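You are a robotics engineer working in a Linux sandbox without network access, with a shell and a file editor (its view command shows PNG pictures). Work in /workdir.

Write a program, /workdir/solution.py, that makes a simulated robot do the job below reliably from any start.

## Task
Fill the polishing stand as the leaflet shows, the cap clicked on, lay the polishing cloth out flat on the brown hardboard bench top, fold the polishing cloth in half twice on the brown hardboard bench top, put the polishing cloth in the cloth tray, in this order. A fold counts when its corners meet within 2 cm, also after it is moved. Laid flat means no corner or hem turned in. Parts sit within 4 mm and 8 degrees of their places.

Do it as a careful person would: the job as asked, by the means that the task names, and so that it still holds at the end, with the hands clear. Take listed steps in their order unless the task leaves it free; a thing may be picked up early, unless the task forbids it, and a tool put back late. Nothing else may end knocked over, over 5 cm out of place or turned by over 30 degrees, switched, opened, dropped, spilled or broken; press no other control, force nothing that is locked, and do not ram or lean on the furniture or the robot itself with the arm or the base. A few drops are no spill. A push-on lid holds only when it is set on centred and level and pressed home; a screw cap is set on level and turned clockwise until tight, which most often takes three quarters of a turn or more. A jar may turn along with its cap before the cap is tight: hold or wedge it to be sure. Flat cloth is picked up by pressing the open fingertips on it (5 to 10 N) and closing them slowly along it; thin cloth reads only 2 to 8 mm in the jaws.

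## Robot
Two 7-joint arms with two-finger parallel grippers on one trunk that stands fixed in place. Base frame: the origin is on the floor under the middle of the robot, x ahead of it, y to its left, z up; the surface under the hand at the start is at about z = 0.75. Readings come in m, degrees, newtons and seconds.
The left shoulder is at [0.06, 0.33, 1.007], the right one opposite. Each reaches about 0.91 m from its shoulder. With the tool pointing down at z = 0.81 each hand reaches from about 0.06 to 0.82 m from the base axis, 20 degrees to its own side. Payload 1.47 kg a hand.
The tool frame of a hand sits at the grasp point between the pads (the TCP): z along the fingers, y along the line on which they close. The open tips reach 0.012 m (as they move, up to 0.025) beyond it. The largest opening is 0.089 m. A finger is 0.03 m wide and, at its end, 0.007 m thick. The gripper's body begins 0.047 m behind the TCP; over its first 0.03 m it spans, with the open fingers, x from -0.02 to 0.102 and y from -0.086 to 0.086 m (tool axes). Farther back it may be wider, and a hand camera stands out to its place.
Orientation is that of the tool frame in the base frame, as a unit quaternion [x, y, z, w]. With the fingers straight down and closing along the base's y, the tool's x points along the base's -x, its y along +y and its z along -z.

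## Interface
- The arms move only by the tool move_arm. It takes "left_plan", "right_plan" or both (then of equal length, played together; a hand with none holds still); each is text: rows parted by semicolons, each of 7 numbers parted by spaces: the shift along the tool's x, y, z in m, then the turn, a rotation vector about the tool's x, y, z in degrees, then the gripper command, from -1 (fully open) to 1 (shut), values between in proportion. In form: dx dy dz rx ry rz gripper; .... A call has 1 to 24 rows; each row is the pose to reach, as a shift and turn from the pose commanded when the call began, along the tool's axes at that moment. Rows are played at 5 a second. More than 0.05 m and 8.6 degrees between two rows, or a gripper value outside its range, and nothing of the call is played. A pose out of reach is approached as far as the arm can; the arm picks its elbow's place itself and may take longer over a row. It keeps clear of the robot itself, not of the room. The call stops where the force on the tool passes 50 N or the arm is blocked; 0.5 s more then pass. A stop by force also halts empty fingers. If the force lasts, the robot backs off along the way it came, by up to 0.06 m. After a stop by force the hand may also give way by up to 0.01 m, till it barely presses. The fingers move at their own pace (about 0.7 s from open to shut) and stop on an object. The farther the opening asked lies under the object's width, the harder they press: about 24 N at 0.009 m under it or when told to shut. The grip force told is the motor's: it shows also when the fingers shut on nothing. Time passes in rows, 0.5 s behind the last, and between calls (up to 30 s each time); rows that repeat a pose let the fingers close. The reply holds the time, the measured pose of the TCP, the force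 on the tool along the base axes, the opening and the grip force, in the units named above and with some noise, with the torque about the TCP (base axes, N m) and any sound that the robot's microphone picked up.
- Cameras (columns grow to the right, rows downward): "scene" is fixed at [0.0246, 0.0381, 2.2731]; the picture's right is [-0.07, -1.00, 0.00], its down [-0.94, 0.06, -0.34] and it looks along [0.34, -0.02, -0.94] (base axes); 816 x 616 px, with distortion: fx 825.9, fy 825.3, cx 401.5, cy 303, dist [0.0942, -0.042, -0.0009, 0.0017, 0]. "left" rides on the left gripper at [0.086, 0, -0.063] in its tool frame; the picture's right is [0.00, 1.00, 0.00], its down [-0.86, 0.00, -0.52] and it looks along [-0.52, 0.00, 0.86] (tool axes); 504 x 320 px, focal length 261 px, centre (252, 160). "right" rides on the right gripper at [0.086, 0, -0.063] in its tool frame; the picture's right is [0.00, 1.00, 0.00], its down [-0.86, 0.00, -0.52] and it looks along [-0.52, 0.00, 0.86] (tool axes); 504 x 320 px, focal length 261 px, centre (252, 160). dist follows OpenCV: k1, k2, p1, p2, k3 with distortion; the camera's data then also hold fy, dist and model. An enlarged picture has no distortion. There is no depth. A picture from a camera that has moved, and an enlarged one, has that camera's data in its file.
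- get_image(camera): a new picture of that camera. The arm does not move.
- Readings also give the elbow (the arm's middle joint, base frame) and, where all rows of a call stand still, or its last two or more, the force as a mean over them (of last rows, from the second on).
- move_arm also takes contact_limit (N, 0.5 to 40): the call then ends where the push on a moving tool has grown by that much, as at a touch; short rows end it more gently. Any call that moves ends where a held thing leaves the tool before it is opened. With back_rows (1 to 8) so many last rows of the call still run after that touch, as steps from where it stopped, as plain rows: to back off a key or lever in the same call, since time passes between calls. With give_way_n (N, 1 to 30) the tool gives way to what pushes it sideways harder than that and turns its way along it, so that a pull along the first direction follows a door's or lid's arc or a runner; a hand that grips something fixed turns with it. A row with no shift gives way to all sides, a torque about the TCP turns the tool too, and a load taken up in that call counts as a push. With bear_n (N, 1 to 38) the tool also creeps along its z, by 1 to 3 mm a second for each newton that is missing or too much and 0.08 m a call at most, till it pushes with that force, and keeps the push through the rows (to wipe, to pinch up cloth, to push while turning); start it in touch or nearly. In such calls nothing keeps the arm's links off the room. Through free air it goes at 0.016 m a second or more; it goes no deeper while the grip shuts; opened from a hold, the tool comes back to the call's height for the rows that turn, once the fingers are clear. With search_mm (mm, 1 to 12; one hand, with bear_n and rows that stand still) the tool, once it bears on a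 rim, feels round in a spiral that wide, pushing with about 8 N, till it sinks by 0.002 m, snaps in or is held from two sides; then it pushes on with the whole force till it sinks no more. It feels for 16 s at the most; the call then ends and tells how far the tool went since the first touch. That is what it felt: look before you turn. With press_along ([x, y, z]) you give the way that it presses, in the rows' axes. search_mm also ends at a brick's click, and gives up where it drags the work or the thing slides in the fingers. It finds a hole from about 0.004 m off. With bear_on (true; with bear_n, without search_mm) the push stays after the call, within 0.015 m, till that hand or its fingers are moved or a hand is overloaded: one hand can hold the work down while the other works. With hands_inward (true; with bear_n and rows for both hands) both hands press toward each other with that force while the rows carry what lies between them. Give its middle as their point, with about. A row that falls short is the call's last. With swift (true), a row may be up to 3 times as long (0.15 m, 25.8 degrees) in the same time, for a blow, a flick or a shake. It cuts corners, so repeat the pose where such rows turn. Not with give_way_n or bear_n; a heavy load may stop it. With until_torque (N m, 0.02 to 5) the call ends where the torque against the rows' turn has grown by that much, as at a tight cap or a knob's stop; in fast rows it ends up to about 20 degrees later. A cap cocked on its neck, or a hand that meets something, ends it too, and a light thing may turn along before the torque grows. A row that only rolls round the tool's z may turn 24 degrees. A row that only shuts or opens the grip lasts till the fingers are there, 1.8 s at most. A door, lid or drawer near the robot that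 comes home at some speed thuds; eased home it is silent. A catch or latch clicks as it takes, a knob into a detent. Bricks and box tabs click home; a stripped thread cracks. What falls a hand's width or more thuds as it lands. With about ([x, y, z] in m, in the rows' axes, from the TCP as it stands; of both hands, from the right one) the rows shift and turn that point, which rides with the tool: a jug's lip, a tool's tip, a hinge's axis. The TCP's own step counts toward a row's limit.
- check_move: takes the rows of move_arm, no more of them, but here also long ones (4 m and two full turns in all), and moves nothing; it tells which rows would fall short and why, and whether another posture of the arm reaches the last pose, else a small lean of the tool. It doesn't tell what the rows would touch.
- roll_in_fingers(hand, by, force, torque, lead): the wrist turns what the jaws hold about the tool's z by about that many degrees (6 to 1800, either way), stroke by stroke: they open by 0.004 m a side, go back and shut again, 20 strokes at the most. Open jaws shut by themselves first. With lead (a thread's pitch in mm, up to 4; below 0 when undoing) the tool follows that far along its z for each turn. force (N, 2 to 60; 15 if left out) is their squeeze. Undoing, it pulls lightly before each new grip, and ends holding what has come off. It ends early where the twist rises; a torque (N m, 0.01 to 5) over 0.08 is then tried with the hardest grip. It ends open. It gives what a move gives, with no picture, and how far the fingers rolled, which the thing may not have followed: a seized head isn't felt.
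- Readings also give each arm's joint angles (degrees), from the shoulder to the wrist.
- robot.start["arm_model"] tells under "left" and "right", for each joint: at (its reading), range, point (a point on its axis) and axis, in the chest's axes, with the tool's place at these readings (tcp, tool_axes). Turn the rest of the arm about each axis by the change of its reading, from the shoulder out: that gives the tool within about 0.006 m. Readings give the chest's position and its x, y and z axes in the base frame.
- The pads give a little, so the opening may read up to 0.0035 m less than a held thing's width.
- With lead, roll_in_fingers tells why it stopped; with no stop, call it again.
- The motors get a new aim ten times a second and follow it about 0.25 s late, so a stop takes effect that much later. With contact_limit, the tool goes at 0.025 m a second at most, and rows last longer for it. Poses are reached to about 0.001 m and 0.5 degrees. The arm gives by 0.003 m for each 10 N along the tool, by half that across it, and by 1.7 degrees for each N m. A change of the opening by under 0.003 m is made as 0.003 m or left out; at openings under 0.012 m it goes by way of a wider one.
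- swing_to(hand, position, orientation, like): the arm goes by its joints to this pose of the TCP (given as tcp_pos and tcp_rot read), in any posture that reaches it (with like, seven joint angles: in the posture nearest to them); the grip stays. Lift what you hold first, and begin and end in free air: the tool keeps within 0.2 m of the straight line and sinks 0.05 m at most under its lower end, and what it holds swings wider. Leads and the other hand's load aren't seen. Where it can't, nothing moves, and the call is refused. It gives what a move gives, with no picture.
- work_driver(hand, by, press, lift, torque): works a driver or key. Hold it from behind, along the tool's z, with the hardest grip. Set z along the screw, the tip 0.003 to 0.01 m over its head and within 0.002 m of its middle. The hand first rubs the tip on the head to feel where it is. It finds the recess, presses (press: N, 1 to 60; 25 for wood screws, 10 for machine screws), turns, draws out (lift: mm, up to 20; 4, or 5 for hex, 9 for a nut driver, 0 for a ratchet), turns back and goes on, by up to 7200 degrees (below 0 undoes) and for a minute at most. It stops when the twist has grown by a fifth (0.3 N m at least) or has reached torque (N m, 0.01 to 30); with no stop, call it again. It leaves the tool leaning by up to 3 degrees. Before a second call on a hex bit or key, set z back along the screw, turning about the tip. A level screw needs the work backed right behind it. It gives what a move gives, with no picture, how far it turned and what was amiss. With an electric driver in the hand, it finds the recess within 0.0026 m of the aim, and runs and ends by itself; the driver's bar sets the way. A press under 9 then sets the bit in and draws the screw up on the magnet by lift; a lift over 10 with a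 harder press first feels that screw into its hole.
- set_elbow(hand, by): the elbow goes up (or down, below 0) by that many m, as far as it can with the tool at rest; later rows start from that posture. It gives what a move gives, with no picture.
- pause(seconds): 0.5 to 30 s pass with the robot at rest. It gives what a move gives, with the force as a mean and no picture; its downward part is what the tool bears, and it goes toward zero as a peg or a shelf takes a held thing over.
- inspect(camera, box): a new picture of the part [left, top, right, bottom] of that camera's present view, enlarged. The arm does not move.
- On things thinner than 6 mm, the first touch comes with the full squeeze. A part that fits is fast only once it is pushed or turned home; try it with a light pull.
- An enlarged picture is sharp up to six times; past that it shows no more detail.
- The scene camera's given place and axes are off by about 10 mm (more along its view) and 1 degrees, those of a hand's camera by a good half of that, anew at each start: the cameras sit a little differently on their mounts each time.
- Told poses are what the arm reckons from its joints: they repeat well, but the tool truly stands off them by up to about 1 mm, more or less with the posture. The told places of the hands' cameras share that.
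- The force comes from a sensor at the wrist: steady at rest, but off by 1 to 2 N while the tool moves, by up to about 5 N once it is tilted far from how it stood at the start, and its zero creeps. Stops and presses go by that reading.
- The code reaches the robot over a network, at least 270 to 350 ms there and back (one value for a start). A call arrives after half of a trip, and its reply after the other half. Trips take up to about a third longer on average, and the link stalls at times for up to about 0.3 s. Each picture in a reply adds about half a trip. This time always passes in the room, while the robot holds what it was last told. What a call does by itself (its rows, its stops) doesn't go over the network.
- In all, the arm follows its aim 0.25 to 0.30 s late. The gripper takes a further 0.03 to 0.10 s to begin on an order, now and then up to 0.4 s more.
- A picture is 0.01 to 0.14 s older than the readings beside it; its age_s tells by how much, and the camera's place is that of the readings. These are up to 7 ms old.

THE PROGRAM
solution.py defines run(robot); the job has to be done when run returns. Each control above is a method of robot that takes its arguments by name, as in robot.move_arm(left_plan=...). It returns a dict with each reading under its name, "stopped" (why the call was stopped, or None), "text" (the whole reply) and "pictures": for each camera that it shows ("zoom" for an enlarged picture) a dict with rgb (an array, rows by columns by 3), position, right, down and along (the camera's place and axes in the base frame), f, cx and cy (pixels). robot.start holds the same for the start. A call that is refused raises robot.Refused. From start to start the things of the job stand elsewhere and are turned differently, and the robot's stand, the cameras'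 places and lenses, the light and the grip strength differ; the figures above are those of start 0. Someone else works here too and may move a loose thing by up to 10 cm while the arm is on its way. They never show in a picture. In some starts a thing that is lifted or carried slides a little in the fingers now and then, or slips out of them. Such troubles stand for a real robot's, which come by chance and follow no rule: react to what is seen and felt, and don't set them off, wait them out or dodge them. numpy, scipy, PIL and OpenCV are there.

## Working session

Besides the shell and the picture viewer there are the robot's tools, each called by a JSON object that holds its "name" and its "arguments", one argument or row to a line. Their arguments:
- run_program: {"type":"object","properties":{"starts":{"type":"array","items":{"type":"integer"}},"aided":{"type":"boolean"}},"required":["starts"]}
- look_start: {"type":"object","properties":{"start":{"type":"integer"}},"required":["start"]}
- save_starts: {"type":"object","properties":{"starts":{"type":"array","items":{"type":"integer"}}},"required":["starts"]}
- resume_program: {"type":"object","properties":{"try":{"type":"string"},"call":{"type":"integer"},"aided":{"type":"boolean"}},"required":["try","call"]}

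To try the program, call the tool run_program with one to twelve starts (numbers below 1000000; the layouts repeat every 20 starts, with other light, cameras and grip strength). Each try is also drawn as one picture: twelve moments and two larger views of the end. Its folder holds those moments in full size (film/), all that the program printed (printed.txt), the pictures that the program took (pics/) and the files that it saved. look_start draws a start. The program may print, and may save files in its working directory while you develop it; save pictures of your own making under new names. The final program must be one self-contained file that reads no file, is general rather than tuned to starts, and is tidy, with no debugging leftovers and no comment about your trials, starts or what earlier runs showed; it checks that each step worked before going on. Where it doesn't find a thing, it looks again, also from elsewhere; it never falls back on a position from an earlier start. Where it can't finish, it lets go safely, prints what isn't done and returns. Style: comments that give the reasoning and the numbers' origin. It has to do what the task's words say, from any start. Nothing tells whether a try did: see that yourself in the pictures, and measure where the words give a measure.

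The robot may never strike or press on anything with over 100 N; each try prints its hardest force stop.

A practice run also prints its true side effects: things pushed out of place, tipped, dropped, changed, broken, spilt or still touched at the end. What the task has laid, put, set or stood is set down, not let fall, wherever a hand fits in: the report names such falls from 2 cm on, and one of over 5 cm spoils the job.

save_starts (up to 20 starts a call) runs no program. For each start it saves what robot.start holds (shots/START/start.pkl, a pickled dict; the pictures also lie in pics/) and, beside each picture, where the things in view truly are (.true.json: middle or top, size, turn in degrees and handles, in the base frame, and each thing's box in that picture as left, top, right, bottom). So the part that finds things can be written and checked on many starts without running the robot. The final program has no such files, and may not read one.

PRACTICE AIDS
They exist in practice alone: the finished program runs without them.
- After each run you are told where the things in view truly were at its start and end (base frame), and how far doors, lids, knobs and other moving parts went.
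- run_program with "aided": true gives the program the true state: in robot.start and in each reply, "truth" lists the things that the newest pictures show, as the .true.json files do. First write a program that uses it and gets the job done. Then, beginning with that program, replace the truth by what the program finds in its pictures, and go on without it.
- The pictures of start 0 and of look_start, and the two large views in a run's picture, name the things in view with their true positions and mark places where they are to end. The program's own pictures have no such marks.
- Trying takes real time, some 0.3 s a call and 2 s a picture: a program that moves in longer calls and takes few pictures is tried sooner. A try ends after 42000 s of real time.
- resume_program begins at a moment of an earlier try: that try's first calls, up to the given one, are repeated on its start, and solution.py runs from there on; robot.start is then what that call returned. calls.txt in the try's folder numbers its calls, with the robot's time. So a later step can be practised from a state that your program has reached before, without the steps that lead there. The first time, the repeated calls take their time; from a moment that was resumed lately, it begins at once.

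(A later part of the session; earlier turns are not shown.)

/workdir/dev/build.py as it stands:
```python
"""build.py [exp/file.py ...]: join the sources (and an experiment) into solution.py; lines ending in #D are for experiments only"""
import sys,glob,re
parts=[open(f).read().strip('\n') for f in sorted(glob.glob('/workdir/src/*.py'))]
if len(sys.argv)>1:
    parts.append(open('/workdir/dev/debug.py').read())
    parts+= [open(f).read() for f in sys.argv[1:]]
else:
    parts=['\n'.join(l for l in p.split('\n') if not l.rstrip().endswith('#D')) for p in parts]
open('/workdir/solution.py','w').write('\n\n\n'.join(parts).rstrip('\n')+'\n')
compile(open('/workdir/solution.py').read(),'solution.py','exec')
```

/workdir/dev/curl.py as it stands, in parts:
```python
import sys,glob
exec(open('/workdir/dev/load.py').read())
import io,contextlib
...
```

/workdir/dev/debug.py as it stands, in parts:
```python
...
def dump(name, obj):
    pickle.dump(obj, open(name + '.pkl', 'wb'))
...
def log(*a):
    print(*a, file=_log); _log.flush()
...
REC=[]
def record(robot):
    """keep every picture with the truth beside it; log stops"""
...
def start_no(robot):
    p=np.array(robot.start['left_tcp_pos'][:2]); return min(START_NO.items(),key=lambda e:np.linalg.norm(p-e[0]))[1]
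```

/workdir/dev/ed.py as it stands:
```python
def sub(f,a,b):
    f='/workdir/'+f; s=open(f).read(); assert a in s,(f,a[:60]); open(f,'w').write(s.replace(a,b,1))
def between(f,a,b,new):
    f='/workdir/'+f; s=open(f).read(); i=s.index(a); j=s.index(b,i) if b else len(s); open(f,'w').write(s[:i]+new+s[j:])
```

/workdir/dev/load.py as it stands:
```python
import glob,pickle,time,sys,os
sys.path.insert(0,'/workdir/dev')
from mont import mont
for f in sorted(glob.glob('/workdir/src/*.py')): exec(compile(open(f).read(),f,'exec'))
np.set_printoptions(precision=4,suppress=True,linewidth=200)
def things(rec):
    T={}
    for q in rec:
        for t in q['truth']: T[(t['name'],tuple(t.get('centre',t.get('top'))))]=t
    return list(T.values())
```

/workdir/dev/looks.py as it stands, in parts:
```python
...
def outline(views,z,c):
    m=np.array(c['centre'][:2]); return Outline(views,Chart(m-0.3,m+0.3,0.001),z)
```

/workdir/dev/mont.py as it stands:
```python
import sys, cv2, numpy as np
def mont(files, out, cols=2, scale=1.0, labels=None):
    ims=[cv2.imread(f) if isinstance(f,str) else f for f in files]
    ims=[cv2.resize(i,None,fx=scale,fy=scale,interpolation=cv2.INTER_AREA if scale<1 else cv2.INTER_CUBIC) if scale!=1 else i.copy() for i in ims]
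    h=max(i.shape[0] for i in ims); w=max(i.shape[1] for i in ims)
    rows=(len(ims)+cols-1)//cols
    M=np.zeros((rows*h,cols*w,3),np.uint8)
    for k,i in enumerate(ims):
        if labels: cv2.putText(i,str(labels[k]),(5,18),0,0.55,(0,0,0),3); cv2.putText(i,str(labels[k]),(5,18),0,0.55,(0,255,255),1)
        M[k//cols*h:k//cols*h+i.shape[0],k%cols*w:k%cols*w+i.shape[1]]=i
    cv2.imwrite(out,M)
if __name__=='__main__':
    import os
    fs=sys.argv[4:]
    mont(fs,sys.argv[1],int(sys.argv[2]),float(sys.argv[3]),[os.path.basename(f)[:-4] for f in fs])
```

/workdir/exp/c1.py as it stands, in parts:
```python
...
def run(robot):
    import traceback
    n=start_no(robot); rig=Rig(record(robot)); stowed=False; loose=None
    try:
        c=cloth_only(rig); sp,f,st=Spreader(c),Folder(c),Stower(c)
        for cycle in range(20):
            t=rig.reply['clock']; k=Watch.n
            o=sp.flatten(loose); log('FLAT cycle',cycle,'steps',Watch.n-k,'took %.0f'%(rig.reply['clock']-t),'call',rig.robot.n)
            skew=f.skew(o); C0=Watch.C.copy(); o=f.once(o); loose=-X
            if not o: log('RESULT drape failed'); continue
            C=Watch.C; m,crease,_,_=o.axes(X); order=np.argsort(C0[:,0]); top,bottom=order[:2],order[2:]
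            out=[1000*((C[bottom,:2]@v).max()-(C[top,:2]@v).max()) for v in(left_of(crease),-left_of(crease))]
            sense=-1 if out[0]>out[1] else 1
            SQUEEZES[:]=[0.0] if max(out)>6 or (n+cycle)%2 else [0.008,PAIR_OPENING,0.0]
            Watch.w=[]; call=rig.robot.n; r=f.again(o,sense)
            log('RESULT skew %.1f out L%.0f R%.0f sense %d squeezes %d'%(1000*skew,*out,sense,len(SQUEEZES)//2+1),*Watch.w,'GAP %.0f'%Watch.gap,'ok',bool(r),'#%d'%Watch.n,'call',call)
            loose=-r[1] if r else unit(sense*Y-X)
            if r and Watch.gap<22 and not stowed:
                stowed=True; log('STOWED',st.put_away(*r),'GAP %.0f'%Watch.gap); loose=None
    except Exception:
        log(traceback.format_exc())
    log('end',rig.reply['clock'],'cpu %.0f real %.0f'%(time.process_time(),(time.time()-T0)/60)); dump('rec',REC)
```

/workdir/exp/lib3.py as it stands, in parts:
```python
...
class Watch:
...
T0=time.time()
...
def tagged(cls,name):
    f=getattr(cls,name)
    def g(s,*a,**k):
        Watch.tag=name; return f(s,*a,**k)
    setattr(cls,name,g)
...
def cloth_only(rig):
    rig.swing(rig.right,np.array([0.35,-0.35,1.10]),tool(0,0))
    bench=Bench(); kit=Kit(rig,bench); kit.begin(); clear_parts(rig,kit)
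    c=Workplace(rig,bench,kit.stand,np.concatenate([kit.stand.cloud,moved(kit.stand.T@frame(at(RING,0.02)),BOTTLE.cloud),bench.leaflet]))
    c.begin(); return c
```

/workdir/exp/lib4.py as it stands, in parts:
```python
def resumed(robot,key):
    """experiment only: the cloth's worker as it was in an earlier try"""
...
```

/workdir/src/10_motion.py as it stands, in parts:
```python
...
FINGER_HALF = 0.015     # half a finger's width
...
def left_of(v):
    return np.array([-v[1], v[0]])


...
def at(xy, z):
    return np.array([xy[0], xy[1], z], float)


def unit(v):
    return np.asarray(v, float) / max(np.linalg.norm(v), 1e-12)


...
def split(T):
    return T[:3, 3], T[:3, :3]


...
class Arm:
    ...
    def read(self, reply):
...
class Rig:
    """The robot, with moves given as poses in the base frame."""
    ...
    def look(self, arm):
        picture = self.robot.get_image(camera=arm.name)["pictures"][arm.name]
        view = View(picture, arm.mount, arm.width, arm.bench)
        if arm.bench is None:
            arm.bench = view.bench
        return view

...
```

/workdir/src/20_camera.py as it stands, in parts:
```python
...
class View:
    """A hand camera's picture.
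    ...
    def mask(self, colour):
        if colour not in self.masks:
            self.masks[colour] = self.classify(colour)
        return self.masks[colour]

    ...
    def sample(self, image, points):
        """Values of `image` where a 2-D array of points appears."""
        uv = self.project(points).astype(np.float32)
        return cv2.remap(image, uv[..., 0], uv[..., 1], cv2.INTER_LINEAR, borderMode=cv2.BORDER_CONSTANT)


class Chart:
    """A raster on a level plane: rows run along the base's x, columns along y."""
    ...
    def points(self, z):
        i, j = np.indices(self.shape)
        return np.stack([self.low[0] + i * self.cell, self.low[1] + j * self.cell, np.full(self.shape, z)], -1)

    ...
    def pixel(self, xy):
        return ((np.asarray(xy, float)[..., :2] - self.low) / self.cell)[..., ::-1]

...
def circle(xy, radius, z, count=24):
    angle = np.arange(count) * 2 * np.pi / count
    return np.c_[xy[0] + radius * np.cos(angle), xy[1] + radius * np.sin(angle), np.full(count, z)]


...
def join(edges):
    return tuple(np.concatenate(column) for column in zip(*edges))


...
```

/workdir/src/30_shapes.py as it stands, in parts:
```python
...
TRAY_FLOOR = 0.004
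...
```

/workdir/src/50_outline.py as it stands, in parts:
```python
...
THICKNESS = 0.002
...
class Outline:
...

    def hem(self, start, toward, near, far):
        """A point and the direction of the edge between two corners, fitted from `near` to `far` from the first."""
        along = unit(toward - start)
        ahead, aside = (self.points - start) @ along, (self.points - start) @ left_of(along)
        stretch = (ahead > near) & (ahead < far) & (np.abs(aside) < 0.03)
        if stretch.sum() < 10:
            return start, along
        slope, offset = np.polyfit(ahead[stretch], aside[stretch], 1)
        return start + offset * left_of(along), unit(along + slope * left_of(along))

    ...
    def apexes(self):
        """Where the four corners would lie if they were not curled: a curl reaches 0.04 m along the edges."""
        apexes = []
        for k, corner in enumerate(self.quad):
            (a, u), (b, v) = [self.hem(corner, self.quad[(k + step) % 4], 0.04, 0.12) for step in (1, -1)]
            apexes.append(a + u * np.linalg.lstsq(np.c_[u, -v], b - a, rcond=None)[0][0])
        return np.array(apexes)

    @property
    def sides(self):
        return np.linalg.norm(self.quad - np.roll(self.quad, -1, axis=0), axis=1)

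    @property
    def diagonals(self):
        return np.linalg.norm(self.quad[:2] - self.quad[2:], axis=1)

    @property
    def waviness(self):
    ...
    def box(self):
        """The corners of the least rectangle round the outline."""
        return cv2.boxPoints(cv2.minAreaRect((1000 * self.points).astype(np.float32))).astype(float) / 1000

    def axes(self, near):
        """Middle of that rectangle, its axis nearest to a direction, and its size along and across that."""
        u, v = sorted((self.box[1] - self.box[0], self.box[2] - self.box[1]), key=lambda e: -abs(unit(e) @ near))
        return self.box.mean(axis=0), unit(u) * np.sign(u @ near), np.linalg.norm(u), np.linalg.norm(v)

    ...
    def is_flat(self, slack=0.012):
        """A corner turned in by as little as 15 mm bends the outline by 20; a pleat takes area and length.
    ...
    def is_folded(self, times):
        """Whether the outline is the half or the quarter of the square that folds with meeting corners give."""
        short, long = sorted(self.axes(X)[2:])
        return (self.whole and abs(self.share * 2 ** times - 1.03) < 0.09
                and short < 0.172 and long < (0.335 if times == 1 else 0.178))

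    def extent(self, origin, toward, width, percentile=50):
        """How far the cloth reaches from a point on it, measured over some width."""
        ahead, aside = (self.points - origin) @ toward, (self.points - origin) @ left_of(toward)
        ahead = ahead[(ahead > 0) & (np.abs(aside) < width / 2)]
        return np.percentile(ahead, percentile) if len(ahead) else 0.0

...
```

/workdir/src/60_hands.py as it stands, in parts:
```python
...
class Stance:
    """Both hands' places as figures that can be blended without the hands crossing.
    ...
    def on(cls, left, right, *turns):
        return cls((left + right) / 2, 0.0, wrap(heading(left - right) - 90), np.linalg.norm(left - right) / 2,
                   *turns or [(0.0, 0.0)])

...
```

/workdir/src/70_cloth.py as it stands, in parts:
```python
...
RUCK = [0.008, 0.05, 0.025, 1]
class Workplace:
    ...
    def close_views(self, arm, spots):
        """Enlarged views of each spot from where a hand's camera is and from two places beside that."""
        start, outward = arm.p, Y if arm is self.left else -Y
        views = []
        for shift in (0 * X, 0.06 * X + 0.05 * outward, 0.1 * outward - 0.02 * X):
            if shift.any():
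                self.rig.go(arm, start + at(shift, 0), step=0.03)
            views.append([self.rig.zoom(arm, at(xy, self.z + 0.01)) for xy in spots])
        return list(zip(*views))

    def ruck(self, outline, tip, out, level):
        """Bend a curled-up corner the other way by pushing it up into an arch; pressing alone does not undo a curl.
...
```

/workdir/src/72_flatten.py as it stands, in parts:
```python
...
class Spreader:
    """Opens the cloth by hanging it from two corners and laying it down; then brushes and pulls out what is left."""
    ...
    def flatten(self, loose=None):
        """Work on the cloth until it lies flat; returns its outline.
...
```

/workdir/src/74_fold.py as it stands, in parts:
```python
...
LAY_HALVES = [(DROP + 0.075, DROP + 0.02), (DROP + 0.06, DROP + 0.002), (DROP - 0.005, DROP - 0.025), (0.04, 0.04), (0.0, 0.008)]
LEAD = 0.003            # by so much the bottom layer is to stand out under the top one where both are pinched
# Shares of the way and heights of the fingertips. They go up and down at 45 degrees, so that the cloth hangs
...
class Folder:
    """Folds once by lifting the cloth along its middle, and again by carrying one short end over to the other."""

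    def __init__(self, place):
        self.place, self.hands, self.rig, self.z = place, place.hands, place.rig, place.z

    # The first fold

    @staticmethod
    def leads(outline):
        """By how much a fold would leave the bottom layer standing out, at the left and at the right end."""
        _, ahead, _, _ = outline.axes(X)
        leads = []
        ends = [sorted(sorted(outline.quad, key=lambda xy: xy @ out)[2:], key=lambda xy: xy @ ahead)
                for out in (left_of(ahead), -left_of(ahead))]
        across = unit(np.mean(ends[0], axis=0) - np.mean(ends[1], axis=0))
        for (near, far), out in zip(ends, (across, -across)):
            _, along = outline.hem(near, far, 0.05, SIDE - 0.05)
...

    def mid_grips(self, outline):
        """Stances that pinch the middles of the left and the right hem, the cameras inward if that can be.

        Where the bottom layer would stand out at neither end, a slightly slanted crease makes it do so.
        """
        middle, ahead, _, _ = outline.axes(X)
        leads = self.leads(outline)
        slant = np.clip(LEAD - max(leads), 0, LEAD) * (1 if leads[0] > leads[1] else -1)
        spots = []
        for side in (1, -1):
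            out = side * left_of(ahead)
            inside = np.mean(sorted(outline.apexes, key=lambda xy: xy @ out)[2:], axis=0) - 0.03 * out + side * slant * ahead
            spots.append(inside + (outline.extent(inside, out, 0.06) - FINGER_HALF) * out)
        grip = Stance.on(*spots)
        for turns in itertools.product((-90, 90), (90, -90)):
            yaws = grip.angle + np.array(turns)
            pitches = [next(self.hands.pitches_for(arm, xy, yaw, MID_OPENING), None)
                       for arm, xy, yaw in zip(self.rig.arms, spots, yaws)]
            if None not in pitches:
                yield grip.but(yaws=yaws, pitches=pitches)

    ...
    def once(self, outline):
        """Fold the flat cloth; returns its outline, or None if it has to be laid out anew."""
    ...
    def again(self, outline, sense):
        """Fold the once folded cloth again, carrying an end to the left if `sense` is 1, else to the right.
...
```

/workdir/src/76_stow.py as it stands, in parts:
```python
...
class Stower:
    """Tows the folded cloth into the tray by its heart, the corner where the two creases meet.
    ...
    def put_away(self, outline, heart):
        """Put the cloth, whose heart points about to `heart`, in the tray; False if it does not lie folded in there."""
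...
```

```bash
cd /workdir && cat > /tmp/e.py <<'EOF'
exec(open('/workdir/dev/ed.py').read())
between('src/50_outline.py','    def hem(self','    @property\n    def sides','')
between('src/74_fold.py','    @staticmethod\n    def leads','        grip = Stance.on(*spots)','''    def mid_grips(self, outline):
        """Stances that pinch the middles of the left and the right hem, the cameras inward if that can be.

        Where the cloth lies too square for the bottom layer to stand out at either end, a slanted crease makes it do so.
        """
        middle, ahead, _, _ = outline.axes(X)
        skew = self.skew(outline)
        slant = math.copysign(max(0.0, LEAST_SKEW - abs(skew)) / 3, skew)
        spots = []
        for side in (1, -1):
            out = side * left_of(ahead)
            inside = np.mean(sorted(outline.quad, key=lambda xy: xy @ out)[2:], axis=0) - 0.03 * out + side * slant * ahead
            spots.append(inside + (outline.extent(inside, out, 0.06) - FINGER_HALF) * out)
''')
sub('src/74_fold.py','LEAD = 0.003            # by so much the bottom layer is to stand out under the top one where both are pinched','LEAST_SKEW = 0.006      # with so much, the bottom layer stands out far enough at one end to be pinched with the top one')
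EOF
python3 /tmp/e.py && cat > exp/c2.py <<'EOF'
import random
class Late(Exception): pass
LIMIT=80
SETS=[[0.008,0.05,0.025,1],[0.008,0.035,0.013,0],[0.005,0.035,0.018,0],[0.008,0.05,0.02,0],[0.005,0.045,0.015,1]]
_watch=watch
def gaps(C): return np.sort(spatial.distance.pdist(C))*1000
def watch(s,o):
    tag=Watch.tag; _watch(s,o); Watch.o=o
    if Watch.C is not None and tag in('drape','carry','swivel','stow','ruck') and o.share<0.62:
        Watch.gap=gaps(Watch.C)[-1]
        log('  GAPS',tag,'#%d'%Watch.n,'half',o.is_folded(1),'quarter',o.is_folded(2),gaps(Watch.C).round(),'xy',gaps(Watch.C[:,:2]).round())
    if (time.time()-T0)/60>LIMIT and tag in('spread','gather','pull','brush'): raise Late()
    return o
tagged(Workplace,'ruck')
def keep(c,o,spots,tag,arm=None):
    """enlarged triples with the truth"""
    out=[]
    for a in [arm] if arm else c.rig.arms:
        mine=[xy for xy in spots if arm or (xy[1]>o.middle[1])==(a is c.left)]
        if mine:
            for xy,views in zip(mine,c.close_views(a,mine)):
                out.append(dict(xy=xy,arm=a.name,mount=a.mount,bench=a.bench,pics=[dict(rgb=v.rgb,f=v.f,cx=v.centre[0],cy=v.centre[1],position=v.told_place,right=v.told_axes[:,0],down=v.told_axes[:,1],along=v.told_axes[:,2]) for v in views]))
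    dump('rel_%02d_%s'%(Watch.n,tag),dict(spots=out,z=c.z,C=Watch.C,box=o.box,points=o.points,middle=o.box.mean(0)))
def uncurl(c,o):
    keep(c,o,list(o.quad),'flat')
    for k in range(4):
        for _ in range(2):
            C=Watch.C; h=C[k,2]-c.z
            if h<0.0105 or not o.is_flat(0.02): break
            out=unit(C[k,:2]-o.box.mean(0)); i=random.randrange(len(SETS)); RUCK[:]=SETS[i]
            c.ruck(o,C[k,:2]+out*h*h/0.045,out,c.z+THICKNESS); o=c.look(); N=Watch.C
            log('RUCK flat set',i,'corner',k,'z %.0f -> %.0f'%(1000*h,1000*(N[k,2]-c.z)),'d %.0f'%(1000*(N[k,:2]-C[k,:2])@out),'flat',o.is_flat(),'#%d'%Watch.n)
            keep(c,o,[min(o.quad,key=lambda xy:np.linalg.norm(xy-N[k,:2]))],'rucked')
    return o
def settle(c,o,heart,look,level,tag,arm=None):
    for k in range(3):
        apex=min(o.box,key=lambda xy:xy@heart); keep(c,o,[apex],tag,arm); C=Watch.C
        if k==2 or C[:,2].max()-level<0.013 or gaps(C[:,:2])[-1]>25: break
        out=unit(apex-o.box.mean(0)); i=random.randrange(len(SETS)); RUCK[:]=SETS[i]; g=Watch.gap
        c.ruck(o,apex-0.003*out,out,level+4*THICKNESS); Watch.tag='stow' if arm else 'ruck'; o=look(); N=Watch.C
        log('RUCK',tag,'set',i,'z',(1000*(C[:,2]-level)).round(),'->',(1000*(N[:,2]-level)).round(),'gap %.0f -> %.0f'%(g,Watch.gap),'xy %.0f -> %.0f'%(gaps(C[:,:2])[-1],gaps(N[:,:2])[-1]),'#%d'%Watch.n)
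    return o
def fold_spy(s,tag,arm,o,goal,ahead):
    Watch.w.append('%s %.1f'%(tag,1000*arm.width))
Folder.spy=fold_spy
def run(robot):
    import traceback
    n=start_no(robot); rig=Rig(record(robot)); stowed=False; loose=None; random.seed(n)
    try:
        c=cloth_only(rig); sp,f,st=Spreader(c),Folder(c),Stower(c)
        for cycle in range(20):
            t=rig.reply['clock']; k=Watch.n
            o=sp.flatten(loose); log('FLAT cycle',cycle,'steps',Watch.n-k,'took %.0f'%(rig.reply['clock']-t),'call',rig.robot.n)
            o=uncurl(c,o); loose=None
            if not o.is_flat(0.02): log('RESULT ruck spoiled'); continue
            skew=f.skew(o); C0=Watch.C.copy(); o=f.once(o); loose=-X
            if not o: log('RESULT drape failed'); continue
            keep(c,o,sorted(o.box,key=lambda xy:xy[0])[:2],'half')
            C=Watch.C; m,crease,_,_=o.axes(X); order=np.argsort(C0[:,0]); top,bottom=order[:2],order[2:]
            out=[1000*((C[bottom,:2]@v).max()-(C[top,:2]@v).max()) for v in(left_of(crease),-left_of(crease))]
            sense=-1 if skew>0 else 1
            Watch.w=[]; call=rig.robot.n; r=f.again(o,sense)
            log('RESULT skew %.1f out L%.0f R%.0f sense %d squeezes 1'%(1000*skew,*out,sense),*Watch.w,'GAP %.0f'%Watch.gap,'ok',bool(r),'#%d'%Watch.n,'call',call)
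            loose=-r[1] if r else unit(sense*Y-X)
            if r:
                o=settle(c,*r,c.look,c.z,'stack')
                if Watch.gap<25 and not stowed and o.is_folded(2):
                    stowed=True; ok=st.put_away(o,r[1]); log('STOWED',ok,'GAP %.0f'%Watch.gap); loose=None
                    if ok: o=Watch.o; settle(c,o,unit(o.box.mean(0)-Watch.C[:,:2].mean(0)),c.look_at_tray,c.z+TRAY_FLOOR,'tray',c.right)
    except Exception:
        log(traceback.format_exc())
    log('end',rig.reply['clock'],'cpu %.0f real %.0f'%(time.process_time(),(time.time()-T0)/60)); dump('rec',REC)
EOF
cat > exp/t1.py <<'EOF'
def run(robot):
    import traceback
    try:
        c=resumed(robot,'099_139'); o=c.look(); keep(c,o,list(o.quad),'flat'); C=Watch.C; k=1
        out=unit(C[k,:2]-o.box.mean(0)); c.ruck(o,C[k,:2],out,c.z+THICKNESS); o=c.look(); keep(c,o,[C[k,:2]],'rucked')
        f=Folder(c); sk=f.skew(o); o=f.once(o); Watch.w=[]; r=f.again(o,-1 if sk>0 else 1); o,heart=r
        apex=min(o.box,key=lambda xy:xy@heart); keep(c,o,[apex],'stack'); out=unit(apex-o.box.mean(0)); c.ruck(o,apex-0.003*out,out,c.z+4*THICKNESS); o=c.look(); keep(c,o,[apex],'stack')
    except Exception: log(traceback.format_exc())
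EOF
python3 dev/build.py exp/lib3.py exp/lib4.py exp/c2.py exp/t1.py
```

```text
(no output)
```

{"name": "resume_program", "arguments": {
  "try": "099_start139",
  "call": 81,
  "aided": true
}}

```text
start 139: the program ran to its end; ended at 335 s after 84 calls; force stops 0; side effects: none; picture: runs/102_start139/film.png
truly, at the start (base frame, m): compound bar middle [0.55, 0.543, 0.78], turned -8.0 degrees; compound bar middle [0.305, 0.213, 0.78], turned 46.0 degrees; compound bar middle [0.398, 0.193, 0.78], turned 40.0 degrees; compound bar middle [0.274, 0.264, 0.78], turned 65.0 degrees; felt wheel middle [0.405, 0.256, 0.76], turned 162.0 degrees; felt wheel middle [0.378, 0.542, 0.76], turned -130.0 degrees; felt wheel middle [0.274, 0.461, 0.76], turned 86.0 degrees; felt wheel middle [0.408, 0.353, 0.76], turned -154.0 degrees; alloy polish middle [0.343, 0.454, 0.795], turned -44.0 degrees; polish cap middle [0.323, 0.337, 0.758], turned -80.0 degrees; polishing cloth middle [0.443, 0.037, 0.77], its own corners [[0.526, 0.095, 0.751], [0.534, -0.018, 0.751], [0.471, -0.085, 0.751], [0.29, 0.097, 0.751]], 39% lying open; brown hardboard bench top top [0.6, 0.06, 0.75], turned -90.0 degrees; polish tray top [0.471, -0.352, 0.754], turned -75.0 degrees; polishing stand middle [0.535, 0.395, 0.769], turned -90.0 degrees; cloth tray middle [0.471, -0.352, 0.765], turned -75.0 degrees
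truly, at the end (base frame, m): compound bar middle [0.55, 0.543, 0.78], turned -8.0 degrees; compound bar middle [0.499, 0.64, 0.78], turned 46.0 degrees; compound bar middle [0.42, 0.639, 0.78], turned 40.0 degrees; compound bar middle [0.34, 0.64, 0.78], turned 64.0 degrees; felt wheel middle [0.3, 0.559, 0.76], turned 162.0 degrees; felt wheel middle [0.378, 0.542, 0.76], turned -130.0 degrees; felt wheel middle [0.274, 0.461, 0.76], turned 86.0 degrees; felt wheel middle [0.408, 0.353, 0.76], turned -154.0 degrees; alloy polish middle [0.343, 0.454, 0.795], turned -44.0 degrees; polish cap middle [0.323, 0.337, 0.758], turned -80.0 degrees; polishing cloth middle [0.427, 0.115, 0.754], its own corners [[0.357, 0.182, 0.753], [0.359, 0.186, 0.754], [0.357, 0.186, 0.755], [0.362, 0.18, 0.751]], 27% lying open; brown hardboard bench top top [0.6, 0.06, 0.75], turned -90.0 degrees; polish tray top [0.471, -0.352, 0.754], turned -75.0 degrees; polishing stand middle [0.535, 0.395, 0.769], turned -90.0 degrees; cloth tray middle [0.471, -0.352, 0.765], turned -75.0 degrees
```

```bash
cd /workdir; grep -vE "differs|LOOK" runs/102_start139/log.txt | cut -c1-170; cat > dev/relief.py <<'EOF'
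"""relief.py out cols files: height maps of the kept triples"""
import sys
exec(open('/workdir/dev/load.py').read())
def load(f):
    d=pickle.load(open(f,'rb'))
    for s in d['spots']: yield d,s,[View(p,s['mount'],0.089,s['bench']) for p in s['pics']]
def blur(x,s): return cv2.GaussianBlur(x,(0,0),s)
def sweep(views,ch,z,hs,win=2.0):
    G=[]
    for v in views:
        px=v.f/np.linalg.norm(v.place-at(ch.low,z))/1000
        g=np.log(v.rgb.astype(np.float32)+8).mean(axis=2); g=blur(g,0.4*px)-blur(g,2*px); G.append(g/np.sqrt(blur(g*g,1.5*px)+1e-6))
    S=[];Yl=[]
    for h in hs:
        P=ch.points(z+h); A=[v.sample(g,P) for v,g in zip(views,G)]
        Yl.append(np.min([v.sample(v.mask('yellow'),P) for v in views],axis=0))
        S.append(blur(sum(a*b for a,b in itertools.combinations(A,2))/3,win*0.001/ch.cell))
    return np.array(S),np.array(Yl)
if __name__=='__main__':
  ims=[]
  for f in sys.argv[3:]:
   for d,s,views in load(f):
    m=s['xy']+0.012*unit(d['middle']-s['xy']); z=d['z']; ch=Chart(m-0.035,m+0.035,0.0004); hs=np.arange(-0.004,0.04,0.001)
    S,Yl=sweep(views,ch,z,hs); S=S*(Yl>0.5); H=hs[S.argmax(0)]; conf=S.max(0)
    im=cv2.applyColorMap(np.clip(H/0.032*255,0,255).astype(np.uint8),cv2.COLORMAP_TURBO); im[conf<0.3]=0
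    near=[q for q in d['C'] if np.linalg.norm(q[:2]-m)<0.08]
    for q in near: cv2.circle(im,tuple(ch.pixel(q[:2]).round().astype(int).tolist()),2,(255,255,255),-1)
    rgb=views[0].sample(views[0].rgb,ch.points(z+0.002))[...,::-1]
    im=np.ascontiguousarray(np.hstack([rgb[::-1,::-1],im[::-1,::-1]])); cv2.putText(im,f.split('start')[1].replace('.pkl','').replace('/rel','')+'  '+' '.join('%.0f'%(1000*q[2]-750) for q in near),(2,12),0,0.45,(255,255,255),1); ims.append(im[:175,:350])
  cols=int(sys.argv[2])
  while len(ims)%cols: ims.append(np.zeros_like(ims[0]))
  cv2.imwrite(sys.argv[1],np.vstack([np.hstack(ims[i:i+cols]) for i in range(0,len(ims),cols)]))
EOF
time python3 dev/relief.py /tmp/a.png 3 runs/102_start139/rel_*.pkl
```

```text
tray [ 0.4682 -0.3502] 15.164095089481581 1.0
  TRUE open 1.0 top 5 sides 311 312 311 315 diag 447 436 at [[-158, 156, 1], [-152, -155, 2], [160, -158, 3], [157, 153, 3]]
  TRUE open 1.0 top 5 sides 311 311 312 315 diag 447 436 at [[-158, 156, 1], [-152, -155, 1], [159, -159, 2], [157, 153, 2]]
  drape to [-0.02  0.  ] [-89.465  90.535] [0. 0.]
   landed l h 1.5 F 7 r h 1.4 F 9
   pinch l w 2.4 r w 2.4
  TRUE open 0.51 top 15 sides 312 8 316 6 diag 319 309 at [[-77, 158, 3], [-78, -154, 3], [-74, -161, 1], [-72, 155, 1]]
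  GAPS drape #3 half True quarter False [  6.   8. 309. 312. 316. 319.] xy [  6.   8. 309. 312. 316. 319.]
  carry [ 0.4263 -0.1366] [0.4287 0.1835] right (-0.41974386746007397, 0)
   pinch lever -15 trim 0.0 F 10.7
   pinch lever -16 trim -0.5 F 10.1
   pinch lever 3 trim -1.0 F 9.0
   pinch w 7.7
  TRUE open 0.27 top 18 sides 4 11 11 6 diag 12 7 at [[-77, 77, 3], [-74, 80, 3], [-70, 75, 12], [-72, 74, 1]]
  GAPS carry #4 half False quarter True [ 4.  6.  7. 11. 11. 12.] xy [2. 4. 6. 6. 6. 7.]
  TRUE open 0.27 top 17 sides 5 2 9 6 diag 4 7 at [[-73, 70, 3], [-71, 74, 4], [-73, 74, 5], [-68, 68, 1]]
  GAPS ruck #5 half False quarter True [2. 4. 5. 6. 7. 9.] xy [2. 4. 4. 5. 7. 8.]
real	0m3.498s
user	0m2.800s
sys	0m0.190s
```

View /tmp/a.png

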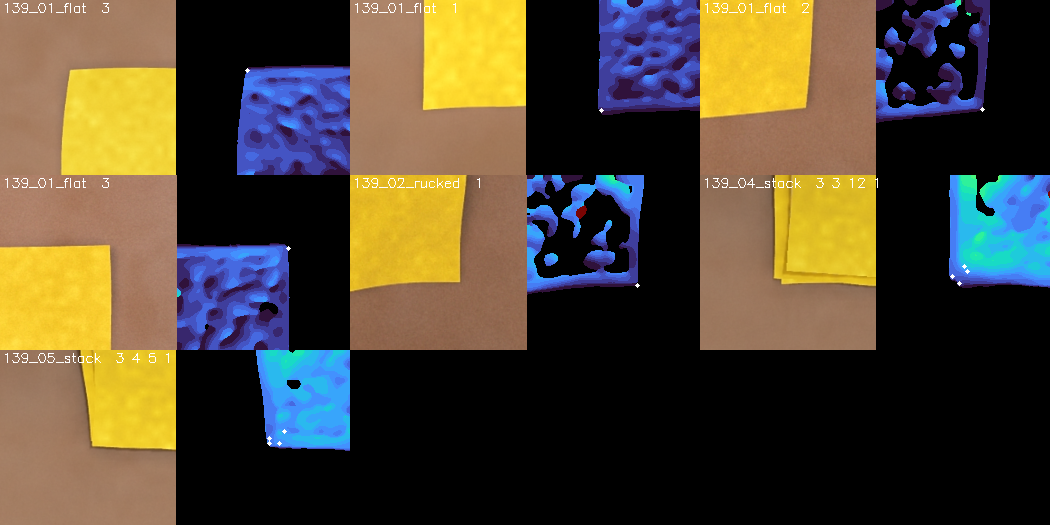

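```bash
cd /workdir && sed -i 's/(0 \* X, 0.06 \* X + 0.05 \* outward, 0.1 \* outward - 0.02 \* X)/(0 * X, 0.07 * X + 0.06 * outward, 0.13 * outward - 0.03 * X)/' src/70_cloth.py && python3 dev/build.py exp/lib3.py exp/c2.py
```

```text
(no output)
```

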